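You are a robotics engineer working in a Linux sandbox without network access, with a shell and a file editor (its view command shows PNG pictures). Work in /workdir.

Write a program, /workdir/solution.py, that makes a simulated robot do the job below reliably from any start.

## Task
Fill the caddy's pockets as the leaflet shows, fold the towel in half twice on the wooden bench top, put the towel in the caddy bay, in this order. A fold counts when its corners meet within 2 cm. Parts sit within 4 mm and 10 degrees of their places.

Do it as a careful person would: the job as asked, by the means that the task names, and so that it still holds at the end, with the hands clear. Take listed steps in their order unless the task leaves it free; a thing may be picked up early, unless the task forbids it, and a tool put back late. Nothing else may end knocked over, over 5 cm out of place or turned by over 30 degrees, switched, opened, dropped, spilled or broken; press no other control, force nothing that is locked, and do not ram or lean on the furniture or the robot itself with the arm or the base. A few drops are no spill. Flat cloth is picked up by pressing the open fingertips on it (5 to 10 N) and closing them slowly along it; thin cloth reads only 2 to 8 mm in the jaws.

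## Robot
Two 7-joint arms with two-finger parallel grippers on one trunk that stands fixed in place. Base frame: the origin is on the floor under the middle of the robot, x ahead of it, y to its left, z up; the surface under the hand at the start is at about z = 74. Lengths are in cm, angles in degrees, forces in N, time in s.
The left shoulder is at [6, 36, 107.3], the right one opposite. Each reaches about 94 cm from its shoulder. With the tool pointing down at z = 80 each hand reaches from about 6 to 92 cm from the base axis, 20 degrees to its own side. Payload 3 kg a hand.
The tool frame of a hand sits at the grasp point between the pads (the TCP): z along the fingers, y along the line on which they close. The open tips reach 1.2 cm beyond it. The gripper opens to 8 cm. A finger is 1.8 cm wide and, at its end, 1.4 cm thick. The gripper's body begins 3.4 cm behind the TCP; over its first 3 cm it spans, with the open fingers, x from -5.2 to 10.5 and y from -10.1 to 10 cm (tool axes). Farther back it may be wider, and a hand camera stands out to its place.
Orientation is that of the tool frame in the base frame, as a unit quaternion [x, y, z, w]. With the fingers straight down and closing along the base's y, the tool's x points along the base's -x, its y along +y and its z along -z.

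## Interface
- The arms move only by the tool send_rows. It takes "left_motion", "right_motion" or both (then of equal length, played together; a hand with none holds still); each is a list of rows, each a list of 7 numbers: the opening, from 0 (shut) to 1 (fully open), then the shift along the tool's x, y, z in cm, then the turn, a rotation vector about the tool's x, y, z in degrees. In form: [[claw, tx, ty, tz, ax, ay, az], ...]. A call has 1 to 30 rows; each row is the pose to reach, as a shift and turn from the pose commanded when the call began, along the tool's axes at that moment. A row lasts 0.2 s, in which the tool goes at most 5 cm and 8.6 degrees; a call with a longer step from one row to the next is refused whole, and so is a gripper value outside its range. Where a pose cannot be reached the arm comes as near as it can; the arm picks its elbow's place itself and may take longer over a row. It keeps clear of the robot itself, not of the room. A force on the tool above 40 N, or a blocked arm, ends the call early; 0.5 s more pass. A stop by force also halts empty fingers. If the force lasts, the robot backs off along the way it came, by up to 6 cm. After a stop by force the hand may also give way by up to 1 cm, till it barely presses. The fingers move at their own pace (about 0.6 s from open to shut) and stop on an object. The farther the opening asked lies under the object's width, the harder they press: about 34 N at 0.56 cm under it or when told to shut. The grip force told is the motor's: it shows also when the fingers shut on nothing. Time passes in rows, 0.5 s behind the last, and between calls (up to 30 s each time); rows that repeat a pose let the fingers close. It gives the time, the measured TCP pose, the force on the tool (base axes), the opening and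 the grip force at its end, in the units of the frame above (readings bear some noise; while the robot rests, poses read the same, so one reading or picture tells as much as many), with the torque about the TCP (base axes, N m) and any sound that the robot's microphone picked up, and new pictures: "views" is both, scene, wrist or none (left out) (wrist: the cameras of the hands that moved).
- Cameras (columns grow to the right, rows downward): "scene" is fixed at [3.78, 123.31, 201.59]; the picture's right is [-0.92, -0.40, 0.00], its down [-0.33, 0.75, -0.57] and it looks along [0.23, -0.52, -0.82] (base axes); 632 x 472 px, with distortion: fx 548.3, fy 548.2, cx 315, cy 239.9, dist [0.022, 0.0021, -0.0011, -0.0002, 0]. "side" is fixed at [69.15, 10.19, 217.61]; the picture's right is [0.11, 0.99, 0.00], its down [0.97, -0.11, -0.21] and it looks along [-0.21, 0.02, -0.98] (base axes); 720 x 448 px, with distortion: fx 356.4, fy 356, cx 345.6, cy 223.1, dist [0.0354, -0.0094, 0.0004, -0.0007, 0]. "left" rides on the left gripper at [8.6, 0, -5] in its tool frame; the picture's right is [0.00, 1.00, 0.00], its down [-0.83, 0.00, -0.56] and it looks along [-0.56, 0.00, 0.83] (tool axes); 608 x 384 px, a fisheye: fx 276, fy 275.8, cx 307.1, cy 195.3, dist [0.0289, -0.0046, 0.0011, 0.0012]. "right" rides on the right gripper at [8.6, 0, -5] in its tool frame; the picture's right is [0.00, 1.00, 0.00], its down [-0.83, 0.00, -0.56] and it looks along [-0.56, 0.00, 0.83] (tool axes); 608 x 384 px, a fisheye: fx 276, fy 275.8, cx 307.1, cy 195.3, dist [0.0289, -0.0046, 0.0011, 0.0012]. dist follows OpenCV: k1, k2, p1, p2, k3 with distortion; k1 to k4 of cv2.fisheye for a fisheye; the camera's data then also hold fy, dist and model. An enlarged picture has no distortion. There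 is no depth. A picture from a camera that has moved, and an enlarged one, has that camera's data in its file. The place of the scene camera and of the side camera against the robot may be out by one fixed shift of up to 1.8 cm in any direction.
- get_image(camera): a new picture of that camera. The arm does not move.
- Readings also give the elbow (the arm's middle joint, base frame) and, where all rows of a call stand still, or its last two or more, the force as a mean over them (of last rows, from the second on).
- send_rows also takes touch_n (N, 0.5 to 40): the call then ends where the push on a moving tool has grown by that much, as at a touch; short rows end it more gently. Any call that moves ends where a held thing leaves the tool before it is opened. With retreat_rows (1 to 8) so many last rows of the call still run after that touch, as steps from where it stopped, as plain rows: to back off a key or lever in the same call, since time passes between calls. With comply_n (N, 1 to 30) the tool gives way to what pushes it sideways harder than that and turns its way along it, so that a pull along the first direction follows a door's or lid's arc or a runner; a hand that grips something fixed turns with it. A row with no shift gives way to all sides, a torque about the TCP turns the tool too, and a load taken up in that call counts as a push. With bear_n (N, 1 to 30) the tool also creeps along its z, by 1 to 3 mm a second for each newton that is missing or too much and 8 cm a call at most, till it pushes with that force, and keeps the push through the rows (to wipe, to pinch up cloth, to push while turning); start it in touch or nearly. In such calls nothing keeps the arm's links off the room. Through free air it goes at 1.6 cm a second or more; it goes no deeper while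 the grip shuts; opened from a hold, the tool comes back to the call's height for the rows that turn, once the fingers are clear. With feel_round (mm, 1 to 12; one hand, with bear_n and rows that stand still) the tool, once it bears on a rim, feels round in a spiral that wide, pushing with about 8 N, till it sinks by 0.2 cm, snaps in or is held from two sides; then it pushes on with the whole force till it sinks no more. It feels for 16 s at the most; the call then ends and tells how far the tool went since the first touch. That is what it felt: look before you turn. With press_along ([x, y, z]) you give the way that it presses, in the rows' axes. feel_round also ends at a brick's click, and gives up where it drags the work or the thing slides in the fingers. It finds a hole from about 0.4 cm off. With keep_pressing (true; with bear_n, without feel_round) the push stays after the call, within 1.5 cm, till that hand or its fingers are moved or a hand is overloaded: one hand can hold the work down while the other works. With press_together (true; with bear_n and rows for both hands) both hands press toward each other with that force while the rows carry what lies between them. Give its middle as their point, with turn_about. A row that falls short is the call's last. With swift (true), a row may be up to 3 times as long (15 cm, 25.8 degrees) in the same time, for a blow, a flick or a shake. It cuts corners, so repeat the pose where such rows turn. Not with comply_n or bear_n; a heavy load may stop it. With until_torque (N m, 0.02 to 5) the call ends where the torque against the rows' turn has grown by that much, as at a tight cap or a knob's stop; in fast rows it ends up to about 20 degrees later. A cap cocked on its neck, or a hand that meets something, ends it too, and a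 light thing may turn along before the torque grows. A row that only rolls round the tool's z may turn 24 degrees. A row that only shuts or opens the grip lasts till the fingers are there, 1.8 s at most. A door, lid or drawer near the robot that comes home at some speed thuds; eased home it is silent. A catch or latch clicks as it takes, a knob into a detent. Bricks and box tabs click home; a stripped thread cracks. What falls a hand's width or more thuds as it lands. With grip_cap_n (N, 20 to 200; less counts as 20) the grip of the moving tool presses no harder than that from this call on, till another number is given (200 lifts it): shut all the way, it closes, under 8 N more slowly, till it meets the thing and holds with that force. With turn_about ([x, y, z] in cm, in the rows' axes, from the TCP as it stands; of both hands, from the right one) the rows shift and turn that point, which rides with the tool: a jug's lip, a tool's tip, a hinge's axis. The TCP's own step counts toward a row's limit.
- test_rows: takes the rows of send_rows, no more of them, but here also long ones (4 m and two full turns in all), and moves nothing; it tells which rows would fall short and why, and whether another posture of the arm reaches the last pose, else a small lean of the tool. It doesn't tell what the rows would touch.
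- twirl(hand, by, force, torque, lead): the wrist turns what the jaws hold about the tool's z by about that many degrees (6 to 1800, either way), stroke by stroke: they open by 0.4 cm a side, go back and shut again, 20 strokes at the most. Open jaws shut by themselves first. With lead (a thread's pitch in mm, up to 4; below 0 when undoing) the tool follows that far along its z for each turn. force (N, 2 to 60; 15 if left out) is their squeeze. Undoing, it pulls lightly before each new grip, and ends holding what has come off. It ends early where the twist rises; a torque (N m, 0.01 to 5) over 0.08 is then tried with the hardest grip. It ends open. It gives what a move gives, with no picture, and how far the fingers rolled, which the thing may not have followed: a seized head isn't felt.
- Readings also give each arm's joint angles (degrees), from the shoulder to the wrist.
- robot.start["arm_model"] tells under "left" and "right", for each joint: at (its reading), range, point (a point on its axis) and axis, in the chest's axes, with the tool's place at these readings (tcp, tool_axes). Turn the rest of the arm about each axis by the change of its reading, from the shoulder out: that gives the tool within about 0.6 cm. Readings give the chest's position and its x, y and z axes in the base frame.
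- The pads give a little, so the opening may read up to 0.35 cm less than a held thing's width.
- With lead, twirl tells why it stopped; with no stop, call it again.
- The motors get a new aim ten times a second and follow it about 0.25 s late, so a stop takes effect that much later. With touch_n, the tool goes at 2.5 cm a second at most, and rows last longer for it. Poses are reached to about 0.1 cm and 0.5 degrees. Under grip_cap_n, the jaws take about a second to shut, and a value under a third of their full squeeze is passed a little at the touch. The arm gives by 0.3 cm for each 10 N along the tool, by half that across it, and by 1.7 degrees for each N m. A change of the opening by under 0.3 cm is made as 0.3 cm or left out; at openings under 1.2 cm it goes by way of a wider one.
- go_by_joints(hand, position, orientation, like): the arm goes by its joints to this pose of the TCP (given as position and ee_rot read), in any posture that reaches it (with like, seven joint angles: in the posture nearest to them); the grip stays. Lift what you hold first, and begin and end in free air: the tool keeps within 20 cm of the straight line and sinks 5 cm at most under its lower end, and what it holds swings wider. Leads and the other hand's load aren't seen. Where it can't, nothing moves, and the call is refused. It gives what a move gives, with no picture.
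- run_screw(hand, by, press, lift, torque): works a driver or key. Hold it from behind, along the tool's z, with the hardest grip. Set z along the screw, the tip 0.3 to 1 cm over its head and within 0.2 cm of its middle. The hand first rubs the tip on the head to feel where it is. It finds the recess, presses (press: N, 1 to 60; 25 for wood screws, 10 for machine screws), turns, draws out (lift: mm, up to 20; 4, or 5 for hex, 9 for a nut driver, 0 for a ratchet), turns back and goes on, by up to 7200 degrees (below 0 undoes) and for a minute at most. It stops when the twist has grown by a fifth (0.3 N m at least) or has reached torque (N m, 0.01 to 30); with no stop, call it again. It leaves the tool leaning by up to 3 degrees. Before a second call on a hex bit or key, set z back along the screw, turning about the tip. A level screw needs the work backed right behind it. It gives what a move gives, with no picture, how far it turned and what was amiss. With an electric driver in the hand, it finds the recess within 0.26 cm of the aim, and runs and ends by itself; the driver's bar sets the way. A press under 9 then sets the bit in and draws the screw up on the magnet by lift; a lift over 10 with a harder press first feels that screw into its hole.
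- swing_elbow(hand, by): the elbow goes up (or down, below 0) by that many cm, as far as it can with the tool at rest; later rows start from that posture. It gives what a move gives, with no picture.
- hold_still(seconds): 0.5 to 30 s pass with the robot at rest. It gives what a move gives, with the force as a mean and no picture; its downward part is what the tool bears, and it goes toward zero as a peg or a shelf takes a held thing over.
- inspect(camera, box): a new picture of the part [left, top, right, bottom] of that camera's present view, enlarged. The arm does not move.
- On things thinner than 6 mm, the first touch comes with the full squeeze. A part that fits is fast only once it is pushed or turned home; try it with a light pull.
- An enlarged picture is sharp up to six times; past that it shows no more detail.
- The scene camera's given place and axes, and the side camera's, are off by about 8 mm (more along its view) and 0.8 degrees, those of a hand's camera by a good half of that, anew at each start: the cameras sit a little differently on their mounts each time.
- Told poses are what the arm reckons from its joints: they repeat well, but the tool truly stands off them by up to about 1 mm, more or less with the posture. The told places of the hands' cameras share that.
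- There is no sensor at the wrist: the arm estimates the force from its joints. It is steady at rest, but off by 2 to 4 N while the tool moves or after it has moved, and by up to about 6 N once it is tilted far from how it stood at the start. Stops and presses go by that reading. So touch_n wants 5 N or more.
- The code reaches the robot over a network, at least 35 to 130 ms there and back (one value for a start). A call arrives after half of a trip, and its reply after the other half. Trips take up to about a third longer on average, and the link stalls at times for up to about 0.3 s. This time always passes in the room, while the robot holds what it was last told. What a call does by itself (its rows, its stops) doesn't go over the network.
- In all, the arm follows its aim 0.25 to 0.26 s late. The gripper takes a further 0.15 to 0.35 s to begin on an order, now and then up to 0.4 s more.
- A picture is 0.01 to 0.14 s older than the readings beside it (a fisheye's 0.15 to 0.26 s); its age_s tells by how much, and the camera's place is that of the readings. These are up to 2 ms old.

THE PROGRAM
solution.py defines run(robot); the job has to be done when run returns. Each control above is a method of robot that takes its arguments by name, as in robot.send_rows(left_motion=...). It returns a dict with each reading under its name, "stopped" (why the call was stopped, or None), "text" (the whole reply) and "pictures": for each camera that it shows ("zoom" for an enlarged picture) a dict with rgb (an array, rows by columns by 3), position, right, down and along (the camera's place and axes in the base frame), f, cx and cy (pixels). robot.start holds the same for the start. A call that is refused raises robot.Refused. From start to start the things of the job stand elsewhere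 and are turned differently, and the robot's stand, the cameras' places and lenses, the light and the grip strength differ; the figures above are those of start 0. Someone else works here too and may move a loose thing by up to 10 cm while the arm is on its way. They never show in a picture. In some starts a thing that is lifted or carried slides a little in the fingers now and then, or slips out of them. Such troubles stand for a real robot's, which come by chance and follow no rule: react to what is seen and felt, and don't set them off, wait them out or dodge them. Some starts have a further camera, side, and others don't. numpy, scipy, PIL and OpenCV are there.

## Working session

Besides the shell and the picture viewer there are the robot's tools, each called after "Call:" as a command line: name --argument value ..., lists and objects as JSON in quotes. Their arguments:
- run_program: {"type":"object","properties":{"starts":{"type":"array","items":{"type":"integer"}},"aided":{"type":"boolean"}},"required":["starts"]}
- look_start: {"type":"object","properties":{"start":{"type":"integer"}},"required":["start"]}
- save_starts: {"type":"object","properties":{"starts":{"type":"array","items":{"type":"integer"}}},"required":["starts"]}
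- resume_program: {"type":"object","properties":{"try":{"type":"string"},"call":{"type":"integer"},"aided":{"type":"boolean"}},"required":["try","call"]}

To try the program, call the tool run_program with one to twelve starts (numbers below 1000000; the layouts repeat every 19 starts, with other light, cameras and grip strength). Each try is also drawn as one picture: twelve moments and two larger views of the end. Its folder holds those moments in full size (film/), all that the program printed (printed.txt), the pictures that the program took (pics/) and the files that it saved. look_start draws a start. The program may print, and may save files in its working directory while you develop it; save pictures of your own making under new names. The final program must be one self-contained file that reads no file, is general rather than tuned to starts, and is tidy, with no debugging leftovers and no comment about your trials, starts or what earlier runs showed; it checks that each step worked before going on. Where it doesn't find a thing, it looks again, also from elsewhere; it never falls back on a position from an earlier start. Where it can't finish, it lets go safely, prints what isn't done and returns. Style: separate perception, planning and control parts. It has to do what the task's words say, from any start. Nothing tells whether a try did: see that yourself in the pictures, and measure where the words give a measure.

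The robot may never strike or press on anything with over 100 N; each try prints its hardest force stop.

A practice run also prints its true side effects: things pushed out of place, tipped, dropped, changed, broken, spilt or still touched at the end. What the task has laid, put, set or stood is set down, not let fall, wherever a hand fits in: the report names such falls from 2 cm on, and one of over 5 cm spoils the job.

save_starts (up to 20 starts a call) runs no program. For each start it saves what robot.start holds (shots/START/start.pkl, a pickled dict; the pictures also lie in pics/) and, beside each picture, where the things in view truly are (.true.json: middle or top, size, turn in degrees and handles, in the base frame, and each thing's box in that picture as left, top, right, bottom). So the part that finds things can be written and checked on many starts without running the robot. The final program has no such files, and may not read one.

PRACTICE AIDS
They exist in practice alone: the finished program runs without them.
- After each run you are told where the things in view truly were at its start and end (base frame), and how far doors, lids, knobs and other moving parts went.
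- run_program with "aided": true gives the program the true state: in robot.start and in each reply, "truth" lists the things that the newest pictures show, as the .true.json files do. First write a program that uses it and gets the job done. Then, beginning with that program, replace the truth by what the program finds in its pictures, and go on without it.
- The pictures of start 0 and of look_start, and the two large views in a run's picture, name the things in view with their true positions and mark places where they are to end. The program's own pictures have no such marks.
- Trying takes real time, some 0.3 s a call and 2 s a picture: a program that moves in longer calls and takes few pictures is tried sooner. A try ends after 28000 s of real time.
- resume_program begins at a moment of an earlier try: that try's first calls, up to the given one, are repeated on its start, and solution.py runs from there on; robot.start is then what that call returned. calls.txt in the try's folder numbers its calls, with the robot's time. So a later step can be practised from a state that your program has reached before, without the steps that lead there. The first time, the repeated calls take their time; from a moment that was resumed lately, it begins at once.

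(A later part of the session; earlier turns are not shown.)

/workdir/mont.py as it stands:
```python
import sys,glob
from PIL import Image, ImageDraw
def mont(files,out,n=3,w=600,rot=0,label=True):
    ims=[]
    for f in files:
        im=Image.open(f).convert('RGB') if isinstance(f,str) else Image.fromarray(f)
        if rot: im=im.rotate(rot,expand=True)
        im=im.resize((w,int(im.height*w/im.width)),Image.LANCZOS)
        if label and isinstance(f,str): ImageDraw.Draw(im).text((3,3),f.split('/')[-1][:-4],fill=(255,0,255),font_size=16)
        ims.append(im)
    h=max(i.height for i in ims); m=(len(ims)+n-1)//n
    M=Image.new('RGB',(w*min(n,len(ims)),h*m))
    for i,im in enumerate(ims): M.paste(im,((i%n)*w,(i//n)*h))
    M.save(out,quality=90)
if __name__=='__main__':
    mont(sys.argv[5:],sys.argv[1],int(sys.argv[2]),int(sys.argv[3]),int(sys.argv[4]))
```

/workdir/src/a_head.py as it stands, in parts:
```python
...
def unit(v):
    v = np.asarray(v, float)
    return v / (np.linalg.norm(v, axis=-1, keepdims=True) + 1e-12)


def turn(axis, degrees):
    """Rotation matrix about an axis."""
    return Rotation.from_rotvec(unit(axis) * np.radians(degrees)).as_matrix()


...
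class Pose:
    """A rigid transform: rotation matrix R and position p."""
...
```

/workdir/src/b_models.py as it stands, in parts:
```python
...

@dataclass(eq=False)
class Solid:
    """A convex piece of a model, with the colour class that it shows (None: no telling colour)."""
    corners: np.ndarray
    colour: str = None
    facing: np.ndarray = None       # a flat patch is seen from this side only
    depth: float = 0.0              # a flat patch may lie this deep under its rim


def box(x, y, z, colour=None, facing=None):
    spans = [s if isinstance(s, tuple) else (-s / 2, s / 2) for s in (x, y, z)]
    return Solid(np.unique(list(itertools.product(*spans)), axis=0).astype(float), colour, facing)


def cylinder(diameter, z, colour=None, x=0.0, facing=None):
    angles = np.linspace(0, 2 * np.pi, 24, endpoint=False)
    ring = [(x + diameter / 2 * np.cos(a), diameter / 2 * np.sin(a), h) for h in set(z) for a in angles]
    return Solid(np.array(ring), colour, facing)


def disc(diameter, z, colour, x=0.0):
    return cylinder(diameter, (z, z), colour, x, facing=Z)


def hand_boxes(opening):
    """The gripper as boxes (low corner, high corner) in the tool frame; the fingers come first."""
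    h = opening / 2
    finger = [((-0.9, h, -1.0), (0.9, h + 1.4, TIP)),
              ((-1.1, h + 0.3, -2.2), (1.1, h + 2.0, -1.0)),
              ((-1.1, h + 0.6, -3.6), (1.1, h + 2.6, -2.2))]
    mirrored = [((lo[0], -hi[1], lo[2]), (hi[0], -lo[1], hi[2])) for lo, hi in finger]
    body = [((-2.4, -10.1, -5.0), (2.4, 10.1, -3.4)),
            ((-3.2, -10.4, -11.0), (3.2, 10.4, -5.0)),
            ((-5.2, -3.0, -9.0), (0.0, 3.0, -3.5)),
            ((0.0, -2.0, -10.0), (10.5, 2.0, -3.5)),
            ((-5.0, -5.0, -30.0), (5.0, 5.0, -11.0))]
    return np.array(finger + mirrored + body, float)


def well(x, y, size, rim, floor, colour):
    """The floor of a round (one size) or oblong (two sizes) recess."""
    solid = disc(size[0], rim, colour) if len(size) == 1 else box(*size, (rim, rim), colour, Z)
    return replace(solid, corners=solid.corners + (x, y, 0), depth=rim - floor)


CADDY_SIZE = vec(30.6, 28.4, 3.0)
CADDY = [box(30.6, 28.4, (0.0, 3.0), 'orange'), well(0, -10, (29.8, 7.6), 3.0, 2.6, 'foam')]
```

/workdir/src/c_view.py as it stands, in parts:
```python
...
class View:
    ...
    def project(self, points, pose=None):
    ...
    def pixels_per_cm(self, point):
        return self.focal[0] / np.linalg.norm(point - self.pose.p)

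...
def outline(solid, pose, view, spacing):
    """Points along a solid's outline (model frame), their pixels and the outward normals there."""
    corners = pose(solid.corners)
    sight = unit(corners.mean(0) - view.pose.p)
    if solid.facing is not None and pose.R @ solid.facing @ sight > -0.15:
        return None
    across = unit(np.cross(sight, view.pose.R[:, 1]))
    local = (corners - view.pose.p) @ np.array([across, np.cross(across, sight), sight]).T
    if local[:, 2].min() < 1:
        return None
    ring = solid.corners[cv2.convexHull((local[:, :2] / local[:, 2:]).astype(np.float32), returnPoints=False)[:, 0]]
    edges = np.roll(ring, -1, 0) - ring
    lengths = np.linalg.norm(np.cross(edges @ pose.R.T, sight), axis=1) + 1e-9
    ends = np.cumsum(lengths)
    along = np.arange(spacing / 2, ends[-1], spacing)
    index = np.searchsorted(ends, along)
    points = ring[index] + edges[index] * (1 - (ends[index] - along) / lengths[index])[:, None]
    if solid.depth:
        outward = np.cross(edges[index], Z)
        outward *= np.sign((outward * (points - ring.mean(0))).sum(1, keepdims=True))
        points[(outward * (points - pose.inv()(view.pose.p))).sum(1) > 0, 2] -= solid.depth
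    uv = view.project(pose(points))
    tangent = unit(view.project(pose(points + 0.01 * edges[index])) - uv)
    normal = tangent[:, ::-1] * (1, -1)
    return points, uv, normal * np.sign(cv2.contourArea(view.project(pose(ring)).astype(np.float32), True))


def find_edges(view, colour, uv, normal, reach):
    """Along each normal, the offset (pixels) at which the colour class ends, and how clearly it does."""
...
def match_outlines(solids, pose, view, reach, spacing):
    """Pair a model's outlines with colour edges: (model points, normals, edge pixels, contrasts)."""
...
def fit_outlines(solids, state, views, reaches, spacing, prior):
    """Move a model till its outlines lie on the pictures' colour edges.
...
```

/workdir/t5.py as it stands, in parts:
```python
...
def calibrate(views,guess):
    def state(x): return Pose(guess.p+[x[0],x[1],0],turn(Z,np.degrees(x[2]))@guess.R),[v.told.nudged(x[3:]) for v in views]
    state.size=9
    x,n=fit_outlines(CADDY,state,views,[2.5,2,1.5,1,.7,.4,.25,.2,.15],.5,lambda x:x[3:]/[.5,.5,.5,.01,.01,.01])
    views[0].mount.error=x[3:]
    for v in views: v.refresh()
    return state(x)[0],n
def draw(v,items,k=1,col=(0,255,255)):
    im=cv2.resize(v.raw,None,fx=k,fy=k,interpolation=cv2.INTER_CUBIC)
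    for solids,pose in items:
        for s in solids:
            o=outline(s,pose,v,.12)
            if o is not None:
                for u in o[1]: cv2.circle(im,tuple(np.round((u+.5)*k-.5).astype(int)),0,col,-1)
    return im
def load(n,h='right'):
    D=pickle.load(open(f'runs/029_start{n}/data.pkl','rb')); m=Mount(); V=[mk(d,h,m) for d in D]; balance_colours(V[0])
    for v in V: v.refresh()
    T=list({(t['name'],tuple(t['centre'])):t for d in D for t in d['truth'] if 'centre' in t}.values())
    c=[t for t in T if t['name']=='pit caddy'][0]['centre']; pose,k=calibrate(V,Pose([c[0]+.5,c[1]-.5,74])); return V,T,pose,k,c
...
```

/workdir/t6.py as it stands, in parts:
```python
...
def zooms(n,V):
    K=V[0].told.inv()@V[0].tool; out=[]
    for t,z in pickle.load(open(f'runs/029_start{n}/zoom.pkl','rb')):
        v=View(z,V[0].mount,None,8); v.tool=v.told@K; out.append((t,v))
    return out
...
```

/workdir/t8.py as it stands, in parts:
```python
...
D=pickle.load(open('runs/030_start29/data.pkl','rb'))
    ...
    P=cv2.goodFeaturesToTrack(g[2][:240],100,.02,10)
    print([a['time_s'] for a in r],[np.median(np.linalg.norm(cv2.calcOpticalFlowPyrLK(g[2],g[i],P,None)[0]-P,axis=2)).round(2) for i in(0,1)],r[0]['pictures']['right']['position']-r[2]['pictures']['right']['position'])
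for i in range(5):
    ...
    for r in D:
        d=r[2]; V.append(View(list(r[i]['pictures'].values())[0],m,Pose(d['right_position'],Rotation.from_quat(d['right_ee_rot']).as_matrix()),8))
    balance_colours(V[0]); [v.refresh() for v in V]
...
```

```bash
cd /workdir; sed -i "s/\[a\['time_s'\] for a in r\],//; s/d=r\[2\]; V/d=r[0]; V/" t8.py; python3 t8.py; python3 -c "
import pickle; D=pickle.load(open('runs/030_start29/data.pkl','rb')); print(list(D[0][1])); print(D[0][4]['text'][:300]); print(D[0][0]['text'][:1500].split('truth')[0])"
```

```text
['stopped', 'text', '1.51 times; it has an f, cx and cy of its own', 'truth', 'pictures'] (608, 608, 3)
[np.float32(1.21), np.float32(0.6)] [0.   0.   0.01]
[np.float32(0.97), np.float32(0.59)] [-0.01  0.02 -0.02]
[np.float32(0.33), np.float32(0.43)] [-0.02 -0.03 -0.01]
[np.float32(0.88), np.float32(0.49)] [ 0.02 -0.02 -0.01]
[np.float32(0.66), np.float32(0.45)] [-0.01  0.02 -0.03]
0 [-0.28  0.15 -1.04] [-0.13  0.71  0.15] 1489 <[50.4   9.13 74.  ] yaw 0.1 z [0. 0. 1.]> [0.6  0.55 0.81 1.35 0.65]
1 [-0.16  0.11 -1.04] [-0.17  0.46  0.23] 1482 <[50.46  9.12 74.  ] yaw -0.0 z [0. 0. 1.]> [0.74 0.47 0.68 1.21 0.69]
2 [-0.15  0.2  -1.08] [-0.01  0.39 -0.05] 1528 <[50.36  9.11 74.  ] yaw 0.2 z [0. 0. 1.]> [0.81 0.49 0.75 1.86 0.55]
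3 [-0.11  0.16 -0.95] [-0.07  0.17 -0.19] 1186 <[50.34  9.04 74.  ] yaw 0.3 z [0. 0. 1.]> [0.48 0.28 0.38 1.1  0.68]
4 [-0.17  0.16 -0.97] [-0.06  0.31 -0.16] 1361 <[50.33  9.06 74.  ] yaw 0.3 z [0. 0. 1.]> [0.76 0.4  0.59 1.55 0.73]
['stopped', 'text', 'taken', 'truth', 'pictures']
1.11 times; it has an f, cx and cy of its own
time_s: 2.9
left_position: [49.99, 47.97, 105.01]
left_ee_rot: [0.0, 1.0, 0.0, 0.0]
left_wrist_force: [0.1, 0.8, 1.2]
left_moment: [0.0, -0.13, 0.08]
left_width: 7.99
left_grip_force: 0.1
left_joint angles: [-5.2, -14.5, -9.7, 137.7, -2.9, 56.7, -13.0]
left_elbow: [5.8, 37.39, 139.9]
right_position: [42.81, -11.99, 106.57]
right_ee_rot: [-0.001, 0.993, -0.002, -0.12]
right_wrist_force: [0.4, -1.2, 1.0]
right_moment: [0.18, 0.06, -0.12]
right_width: 7.99
right_grip_force: 0.0
right_joint angles: [28.6, -11.1, 1.7, 130.0, 7.4, 73.3, 27.2]
right_elbow: [7.6, -34.79, 139.89]
right joints allow a turn about the tool's z of: [90.0, -240.0]
chest position: [0.01, 0.02, 107.29]
chest axes: [[1.0, -0.0001, 0.0], [0.0001, 1.0, -0.0001], [0.0, 0.0001, 1.0]]
```

```bash
cd /workdir; cat >> t8.py <<'E'
for r in D:
    g=[cv2.cvtColor(a['pictures']['right']['rgb'],cv2.COLOR_RGB2GRAY) for a in r[:3]]
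    P=cv2.goodFeaturesToTrack(g[2][:240],100,.02,10); o=[]
    for i in(0,1):
        f=(cv2.calcOpticalFlowPyrLK(g[2],g[i],P,None)[0]-P)[:,0]; o+=[np.median(f,0),np.median(abs(f-np.median(f,0)),0)]
    print(*o)
mont([draw(V[3],[(CADDY,pose)],2)[200:900],draw(V[0],[(CADDY,pose)],2)[200:900]],'v/a.jpg',1,1216)
E
python3 t8.py | tail -5
```

```text
[-1.07 -0.54] [0.13 0.22] [-0.46 -0.37] [0.1  0.16]
[ 0.49 -0.34] [0.35 0.58] [ 0.32 -0.13] [0.24 0.37]
[0.17 0.14] [0.12 0.22] [0.28 0.04] [0.15 0.29]
[-0.52 -0.57] [0.18 0.39] [-0.15 -0.3 ] [0.12 0.31]
[-0.46  0.37] [0.22 0.19] [-0.32  0.18] [0.18 0.17]
```

View /workdir/v/a.jpg

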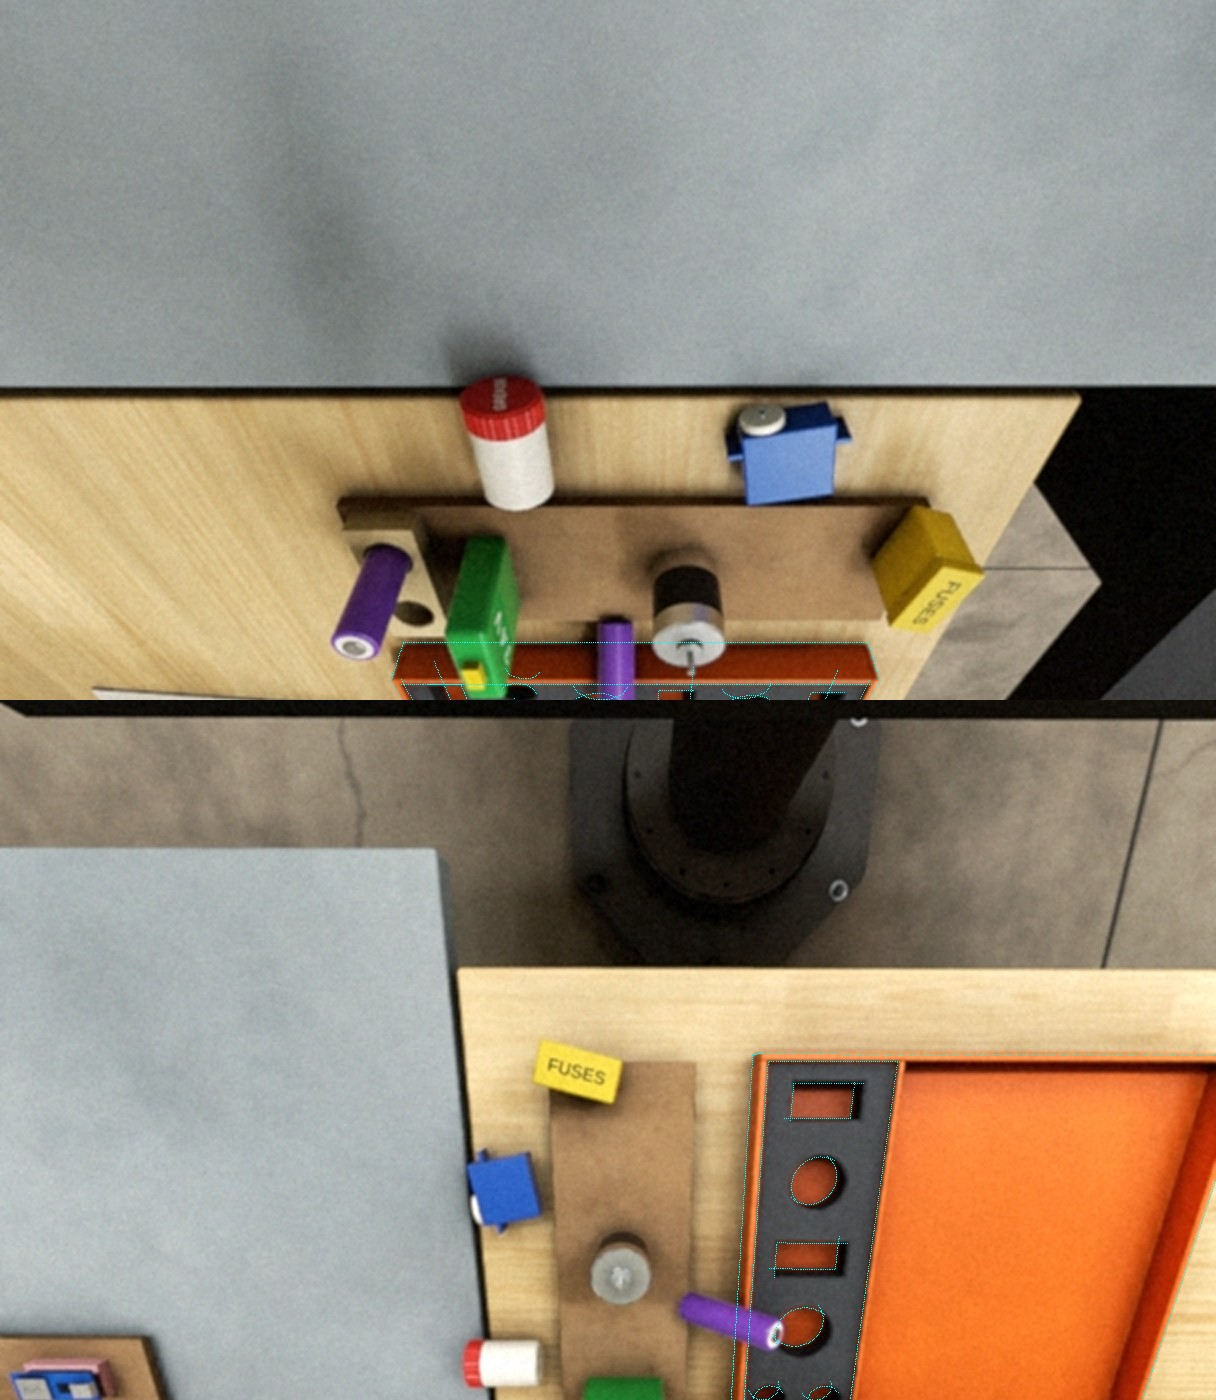

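```bash
cd /workdir; python3 - <<'E'
s=open('src/c_view.py').read()
a=s.index("    if solid.depth:"); b=s.index("    uv = view.project(pose(points))\n    tangent")
s=s[:a]+'''    if solid.depth:
        # A recess shows the far edges of its floor, cut off by the near edges of its rim.
        eye = pose.inv()(view.pose.p)
        outward = np.cross(edges, Z)
        outward *= np.sign((outward * (ring - ring.mean(0))).sum(1, keepdims=True))
        far = (outward[index] * (points - eye)).sum(1) > 0
        points[far, 2] -= solid.depth
        other_end = points + (eye - points) * (np.where(far, 1, -1) * solid.depth / (eye[2] - points[:, 2]))[:, None]
        seen = (other_end @ outward.T < (ring * outward).sum(1)).all(1)
        points, index = points[seen], index[seen]
'''+s[b:]
open('src/c_view.py','w').write(s)
s=open('src/b_models.py').read()
s=s[:s.index('CADDY_SIZE')]+'''@dataclass(eq=False)
class Kind:
    """A kind of part. Its frame is at the middle of its foot, z up and x along its long side."""
    name: str
    solids: list
    size: tuple             # of the body that the jaws hold: length, thickness, height
    round: bool

    @property
    def colour(self):
        return self.solids[0].colour

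    @property
    def height(self):
        return max(s.corners[:, 2].max() for s in self.solids)

    @property
    def middle(self):
        return Z * self.size[2] / 2


BATTERY = Kind('battery pack', [box(5.6, 2.0, (0.0, 6.6), 'green'),
                                box((-0.8, 0.8), 0.9, (6.6, 7.2), 'yellow')], (5.6, 2.0, 6.6), False)
CELL = Kind('cell', [cylinder(2.1, (0.0, 6.9), 'purple'), disc(1.5, 6.92, 'white')], (2.1, 2.1, 6.9), True)
MOTOR = Kind('motor', [cylinder(3.6, (1.2, 4.0), 'black'), cylinder(3.6, (0.0, 1.2)), cylinder(3.6, (4.0, 5.2)),
                       disc(3.5, 5.2, 'grey'), cylinder(1.3, (5.2, 5.5)), cylinder(0.32, (5.5, 6.8))],
             (3.6, 3.6, 5.2), True)
FUSES = Kind('fuse case', [box(4.4, 2.2, (0.0, 3.6), 'yellow'), box(4.5, 2.3, (3.6, 4.4), 'yellow')],
             (4.5, 2.3, 4.4), False)
POT = Kind('grease pot', [cylinder(3.2, (3.8, 5.0), 'red'), cylinder(3.1, (0.0, 3.8), 'white')], (3.2, 3.2, 5.0), True)
SERVO = Kind('servo', [box(4.0, 2.0, (0.0, 3.7), 'blue'), box(5.4, 1.7, (2.6, 2.85), 'blue'),
                       cylinder(1.8, (3.9, 4.15), 'white', x=1.0)], (4.0, 2.0, 3.7), False)

# The caddy's frame is at the middle of its underside, x along the row of pockets, y toward the bay.
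# The pockets are listed in the leaflet's order: part, middle, size.
POCKETS = [(BATTERY, (12.4, -10.0), (2.2, 5.8)),
           (CELL, (7.7, -8.05), (2.26,)),
           (CELL, (7.7, -11.95), (2.26,)),
           (MOTOR, (2.5, -10.0), (3.8,)),
           (FUSES, (-2.7, -10.0), (2.4, 4.6)),
           (POT, (-7.7, -10.0), (3.4,)),
           (SERVO, (-12.6, -10.0), (2.2, 4.2))]
CADDY_FLOOR, FOAM_TOP, CADDY_RIM = 0.6, 2.6, 3.0
CADDY = [box(30.6, 28.4, (0.0, CADDY_RIM), 'orange'), well(0, -10, (29.8, 7.6), CADDY_RIM, FOAM_TOP, 'foam')]
POCKET_FLOORS = [well(*middle, size, FOAM_TOP - 0.13, CADDY_FLOOR, 'orange') for _, middle, size in POCKETS]
'''
open('src/b_models.py','w').write(s)
E
sed -i 's/fit_outlines(CADDY,/fit_outlines(CADDY+POCKET_FLOORS,/' t5.py
sed -i '/^t5.CADDY/d; /^for r in D:$/,+3d' t8.py; sed -i '/^        f=(cv2/,$d' t8.py; python3 t8.py | tail -5
cat > t9.py <<'E'
from t6 import *
KN={'spare servo':SERVO,'grease pot':POT,'fuse case':FUSES,'spare motor':MOTOR,'purple cell':CELL,'battery pack':BATTERY}
ims=[]
for n,e,names in((19,[.08,-.05,-1.12,0,.52,.25],('spare servo','grease pot','spare motor','fuse case')),(29,[.06,.31,-1.06,.16,-.04,.24],('battery pack','purple cell'))):
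    V,T,pose,k,c=load(n); V[0].mount.error=np.r_[e[:3],np.radians(e[3:])]; Zs=zooms(n,V)
    for nm in names:
        zz=[(t,v) for t,v in Zs if t and t['name']==nm and t['tilt']==0]; t=zz[0][0]; K=KN[nm]; P=Pose([*t['centre'][:2],75.1],turn(Z,t['yaw']))
        vs=[v for _,v in zz]
        def state(x): return Pose(P.p+[x[0],x[1],x[3]],turn(Z,np.degrees(x[2]))@P.R),[v.pose for v in vs]
        state.size=4
        x,k=fit_outlines(K.solids,state,vs,[.3,.2,.1,.1],.15,lambda x:x*[.1,.1,1,100]); print(nm,x,k)
        for v in (vs[0],vs[2]):
            im=draw(v,[(K.solids,state(x)[0])]); u=v.project(state(x)[0](Z*K.height/2)).astype(int); r=int(3.6*v.pixels_per_cm(P.p)); im=np.pad(im,((300,300),(300,300),(0,0))); ims.append(im[u[1]+300-r:u[1]+300+r,u[0]+300-r:u[0]+300+r])
mont(ims,'v/a.jpg',4,470)
E
python3 t9.py
```

```text
0 [-0.26  0.15 -1.04] [-0.14  0.69  0.17] 1461 <[50.41  9.14 74.  ] yaw 0.1 z [0. 0. 1.]> [0.6  0.51 0.65 1.4  0.58]
1 [-0.16  0.11 -1.04] [-0.17  0.46  0.23] 1463 <[50.46  9.12 74.  ] yaw -0.0 z [0. 0. 1.]> [0.86 0.43 0.59 1.48 0.6 ]
2 [-0.15  0.21 -1.08] [ 0.01  0.39 -0.04] 1502 <[50.37  9.11 74.  ] yaw 0.2 z [0. 0. 1.]> [0.85 0.46 0.8  1.96 0.45]
3 [-0.1   0.16 -0.95] [-0.07  0.16 -0.19] 1169 <[50.34  9.04 74.  ] yaw 0.3 z [0. 0. 1.]> [0.56 0.23 0.39 1.11 0.49]
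4 [-0.17  0.16 -0.97] [-0.05  0.31 -0.15] 1333 <[50.34  9.06 74.  ] yaw 0.3 z [0. 0. 1.]> [0.96 0.3  0.63 1.65 0.52]
spare servo [-0.05 -0.01 -0.    0.04] 336
grease pot [-0.04  0.07  0.07 -0.03] 254
spare motor [-0.01 -0.05 -0.   -0.04] 183
fuse case [-0.02  0.   -0.01 -0.07] 270
battery pack [ 0.09 -0.04  0.02 -0.01] 292
purple cell [-0.07 -0.04 -0.03  0.01] 240
```

View /workdir/v/a.jpg

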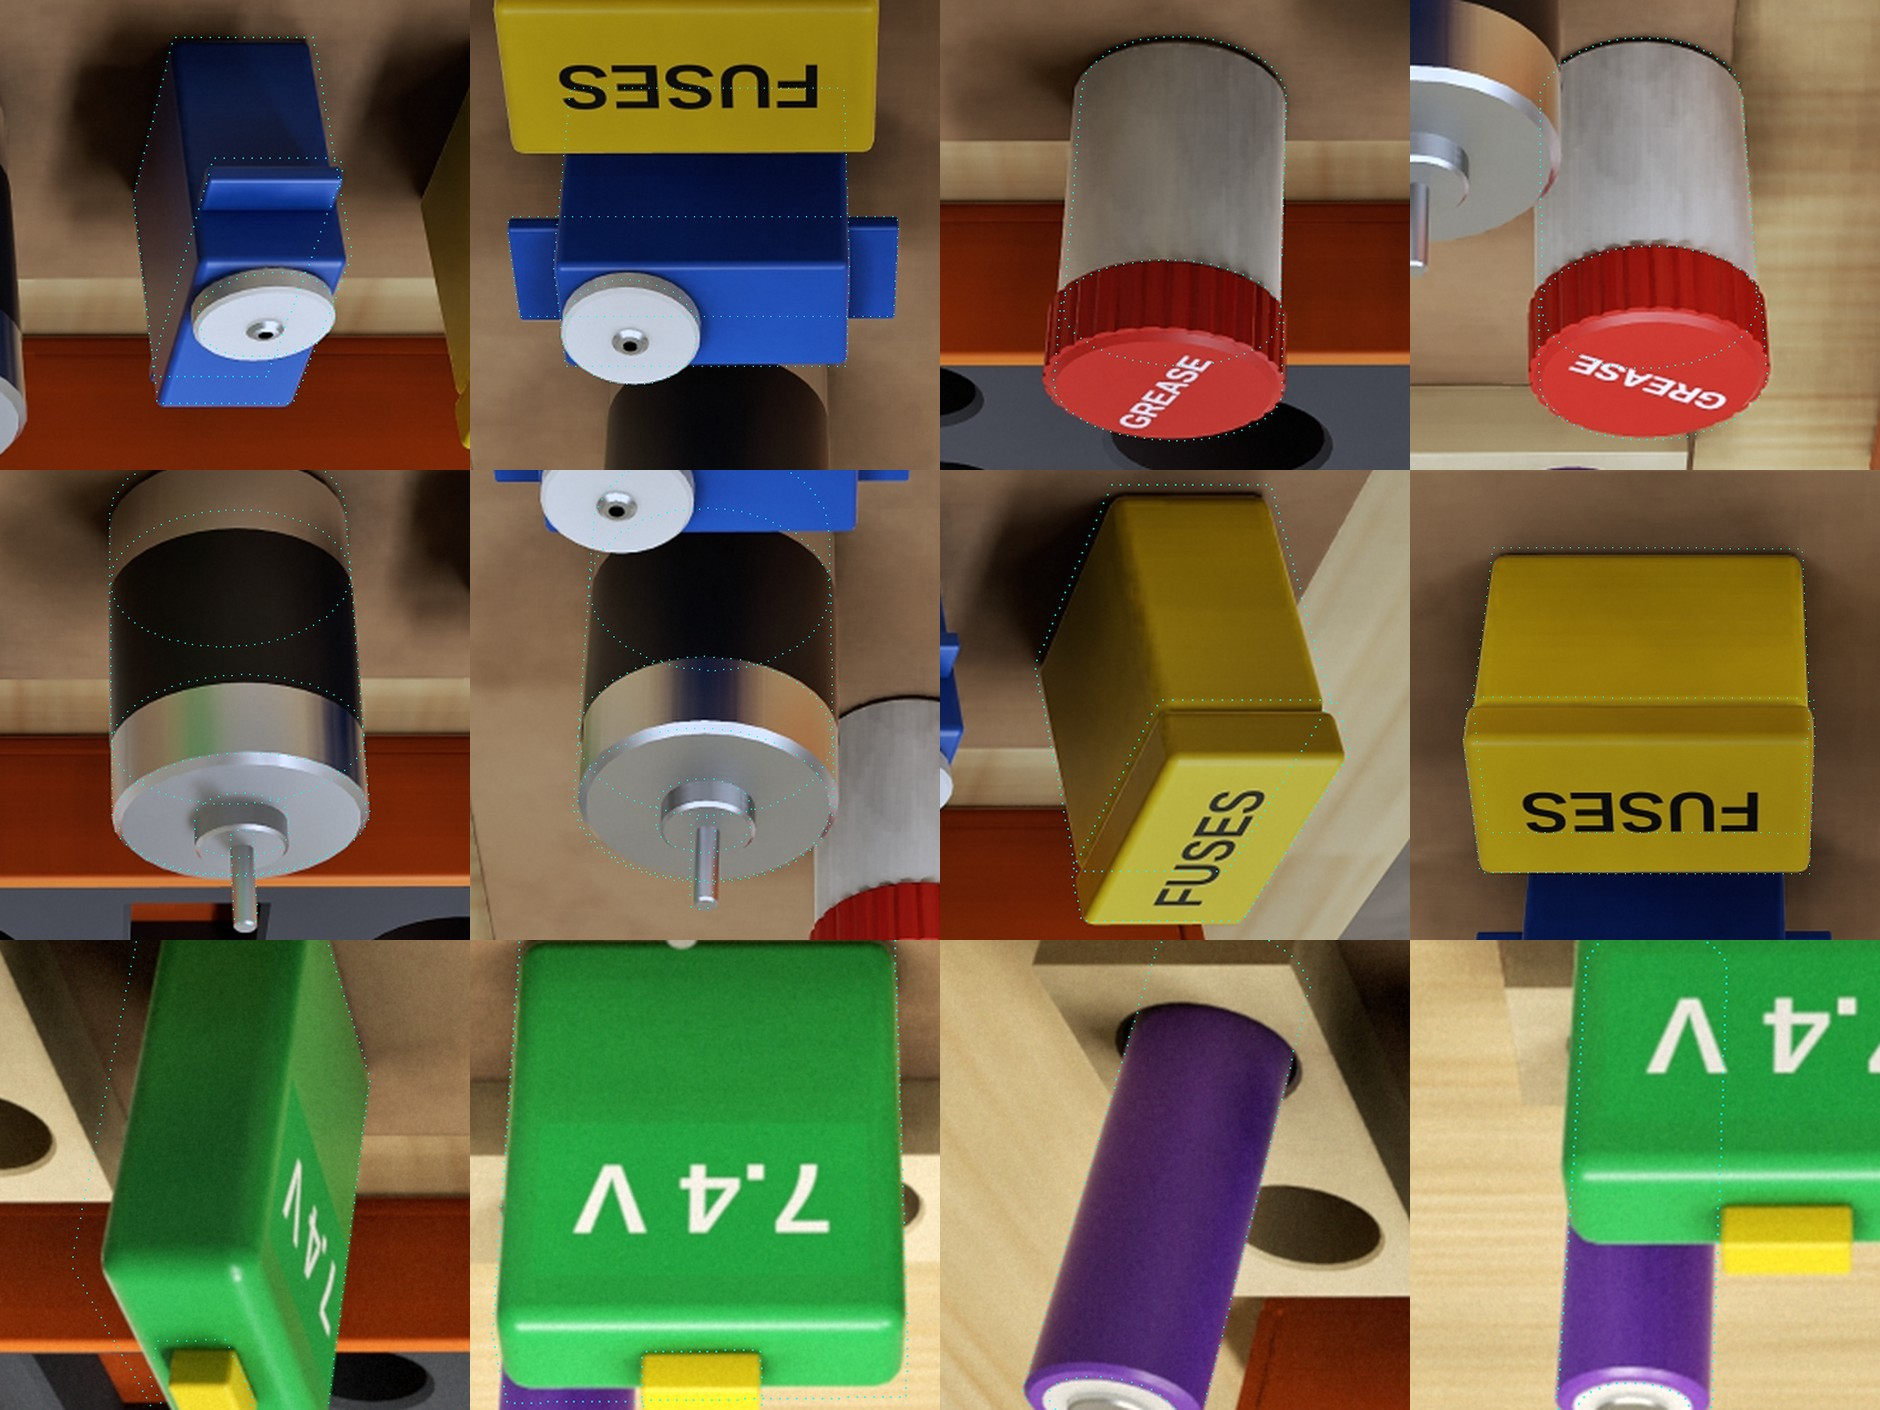

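```bash
cd /workdir; python3 - <<'E'
s=open('src/b_models.py').read()
s=s.replace('''def cylinder(''','''def rounded(solid, radius):
    """A box with its edges rounded off."""
    signs = np.sign(solid.corners - solid.corners.mean(0))
    bulges = unit(np.vstack([np.eye(3), 1 - np.eye(3), np.ones(3)]))
    return replace(solid, corners=(solid.corners[:, None] + radius * signs[:, None] * (bulges - 1)).reshape(-1, 3))


def cylinder(''',1)
open('src/b_models.py','w').write(s)
E
cat > t10.py <<'E'
from t6 import *
MODELS={'battery pack':(lambda d:[rounded(box(d[0],d[1],(0.,d[2]),'green'),d[3]),box((d[4],d[5]),d[6],(d[2],d[7]),'yellow')],[5.6,2,6.6,.3,-.8,.8,.9,7.2]),
'fuse case':(lambda d:[rounded(box(d[0],d[1],(0.,d[2]),'yellow'),d[3]),rounded(box(d[4],d[5],(d[2],d[6]),'yellow'),d[3])],[4.4,2.2,3.6,.2,4.5,2.3,4.4]),
'spare servo':(lambda d:[rounded(box(d[0],d[1],(0.,d[2]),'blue'),d[3]),box(d[4],d[5],(d[6],d[7]),'blue'),cylinder(d[8],(d[9],d[10]),'white',x=d[11])],[4,2,3.7,.1,5.4,1.7,2.6,2.85,1.8,3.9,4.15,1]),
'purple cell':(lambda d:[cylinder(d[0],(0.,d[1]),'purple'),disc(d[2],d[1],'white')],[2.1,6.9,1.5]),
'grease pot':(lambda d:[cylinder(d[0],(d[1],d[2]),'red'),cylinder(d[3],(0.,d[1]),'white')],[3.2,3.8,5,3.1]),
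'spare motor':(lambda d:[cylinder(d[0],(d[1],d[2]),'black'),disc(d[3],d[4],'grey')],[3.6,1.5,4.05,3.5,5.2])}
S={}
for n,e in((19,[.08,-.05,-1.12,0,.52,.25]),(29,[.06,.31,-1.06,.16,-.04,.24])):
    V,T,pose,k,c=load(n); V[0].mount.error=np.r_[e[:3],np.radians(e[3:])]; S[n]=zooms(n,V)
for nm,(mod,d0) in MODELS.items():
    sets=[]
    for n in S:
        G={}
        for t,v in S[n]:
            if t and t['name']==nm and t['tilt']==0: G.setdefault(tuple(t['centre'][:2])+(t['yaw'],),[]).append(v)
        sets+=[[Pose([k[0],k[1],75.1],turn(Z,k[2])),vs] for k,vs in G.items()]
    d0=np.array(d0,float); N=len(d0); x=np.zeros(N+3*len(sets)+2*sum(len(s[1]) for s in sets))
    def st(x,j): P=sets[j][0]; y=x[N+3*j:]; return Pose(P.p+[y[0],y[1],0],turn(Z,np.degrees(y[2]))@P.R)
    for reach in(.5,.3,.2,.1,.1):
        M=[]; k=N+3*len(sets); cur=mod(d0+x[:N])
        for j,(P,vs) in enumerate(sets):
            for v in vs:
                for i,s in enumerate(cur):
                    m=match_outlines([s],st(x,j),v,reach,.1)
                    if len(m[0]):
                        # tie each point to its two nearest corners
                        C=s.corners; a,b=np.triu_indices(len(C),1); e=C[b]-C[a]; u=np.clip(((m[0][:,None]-C[a])*e).sum(2)/((e*e).sum(1)+1e-12),0,1); q=np.linalg.norm(C[a]+u[...,None]*e-m[0][:,None],axis=2).argmin(1)
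                        M.append((j,v,i,a[q],b[q],u[np.arange(len(q)),q][:,None],m,k))
                k+=2
        def f(x):
            Sd=mod(d0+x[:N]); o=[]
            for j,v,i,a,b,u,m,k in M:
                C=Sd[i].corners; pp=v.pixels_per_cm(sets[j][0].p); o.append(((v.project(st(x,j)(C[a]*(1-u)+C[b]*u))+x[k:k+2]*pp-m[2])*m[1]).sum(1)/pp*10)
            return np.concatenate(o+[x[:N]*.5,x[N:N+3*len(sets)]*.5,x[N+3*len(sets):]*10])
        r=least_squares(f,x,loss='cauchy',f_scale=reach*2,max_nfev=10); x=r.x
    print(nm,d0+x[:N],np.median(abs(r.fun)).round(2),x[N:N+3*len(sets)])
E
sed -i 's/for a in angles\]/for a in angles]/; s/for h in set(z)/for h in sorted(set(z))/' src/b_models.py; python3 t10.py
```

```text
battery pack [ 5.62  1.97  6.6   0.37 -0.81  0.8   0.69  7.18] 0.07 [ 0.26 -0.05 -0.  ]
fuse case [4.44 2.27 4.32 0.1  4.47 2.25 4.17] 0.09 [-0.12 -0.02 -0.   -0.15  0.02 -0.01]
spare servo [3.98 1.97 3.7  0.01 5.32 1.8  2.66 3.3  1.89 3.8  4.11 1.02] 0.06 [-0.01  0.    0.  ]
purple cell [2.07 6.2  1.51] 0.07 [-0.02  0.04 -0.01 -0.01  0.02 -0.   -0.    0.15 -0.05]
grease pot [3.39 3.73 4.78 3.21] 0.07 [0.02 0.02 0.02]
spare motor [3.6  0.61 2.28 3.66 3.86] 0.14 [-0.04 -0.03  0.1  -0.11 -0.04 -0.  ]
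```

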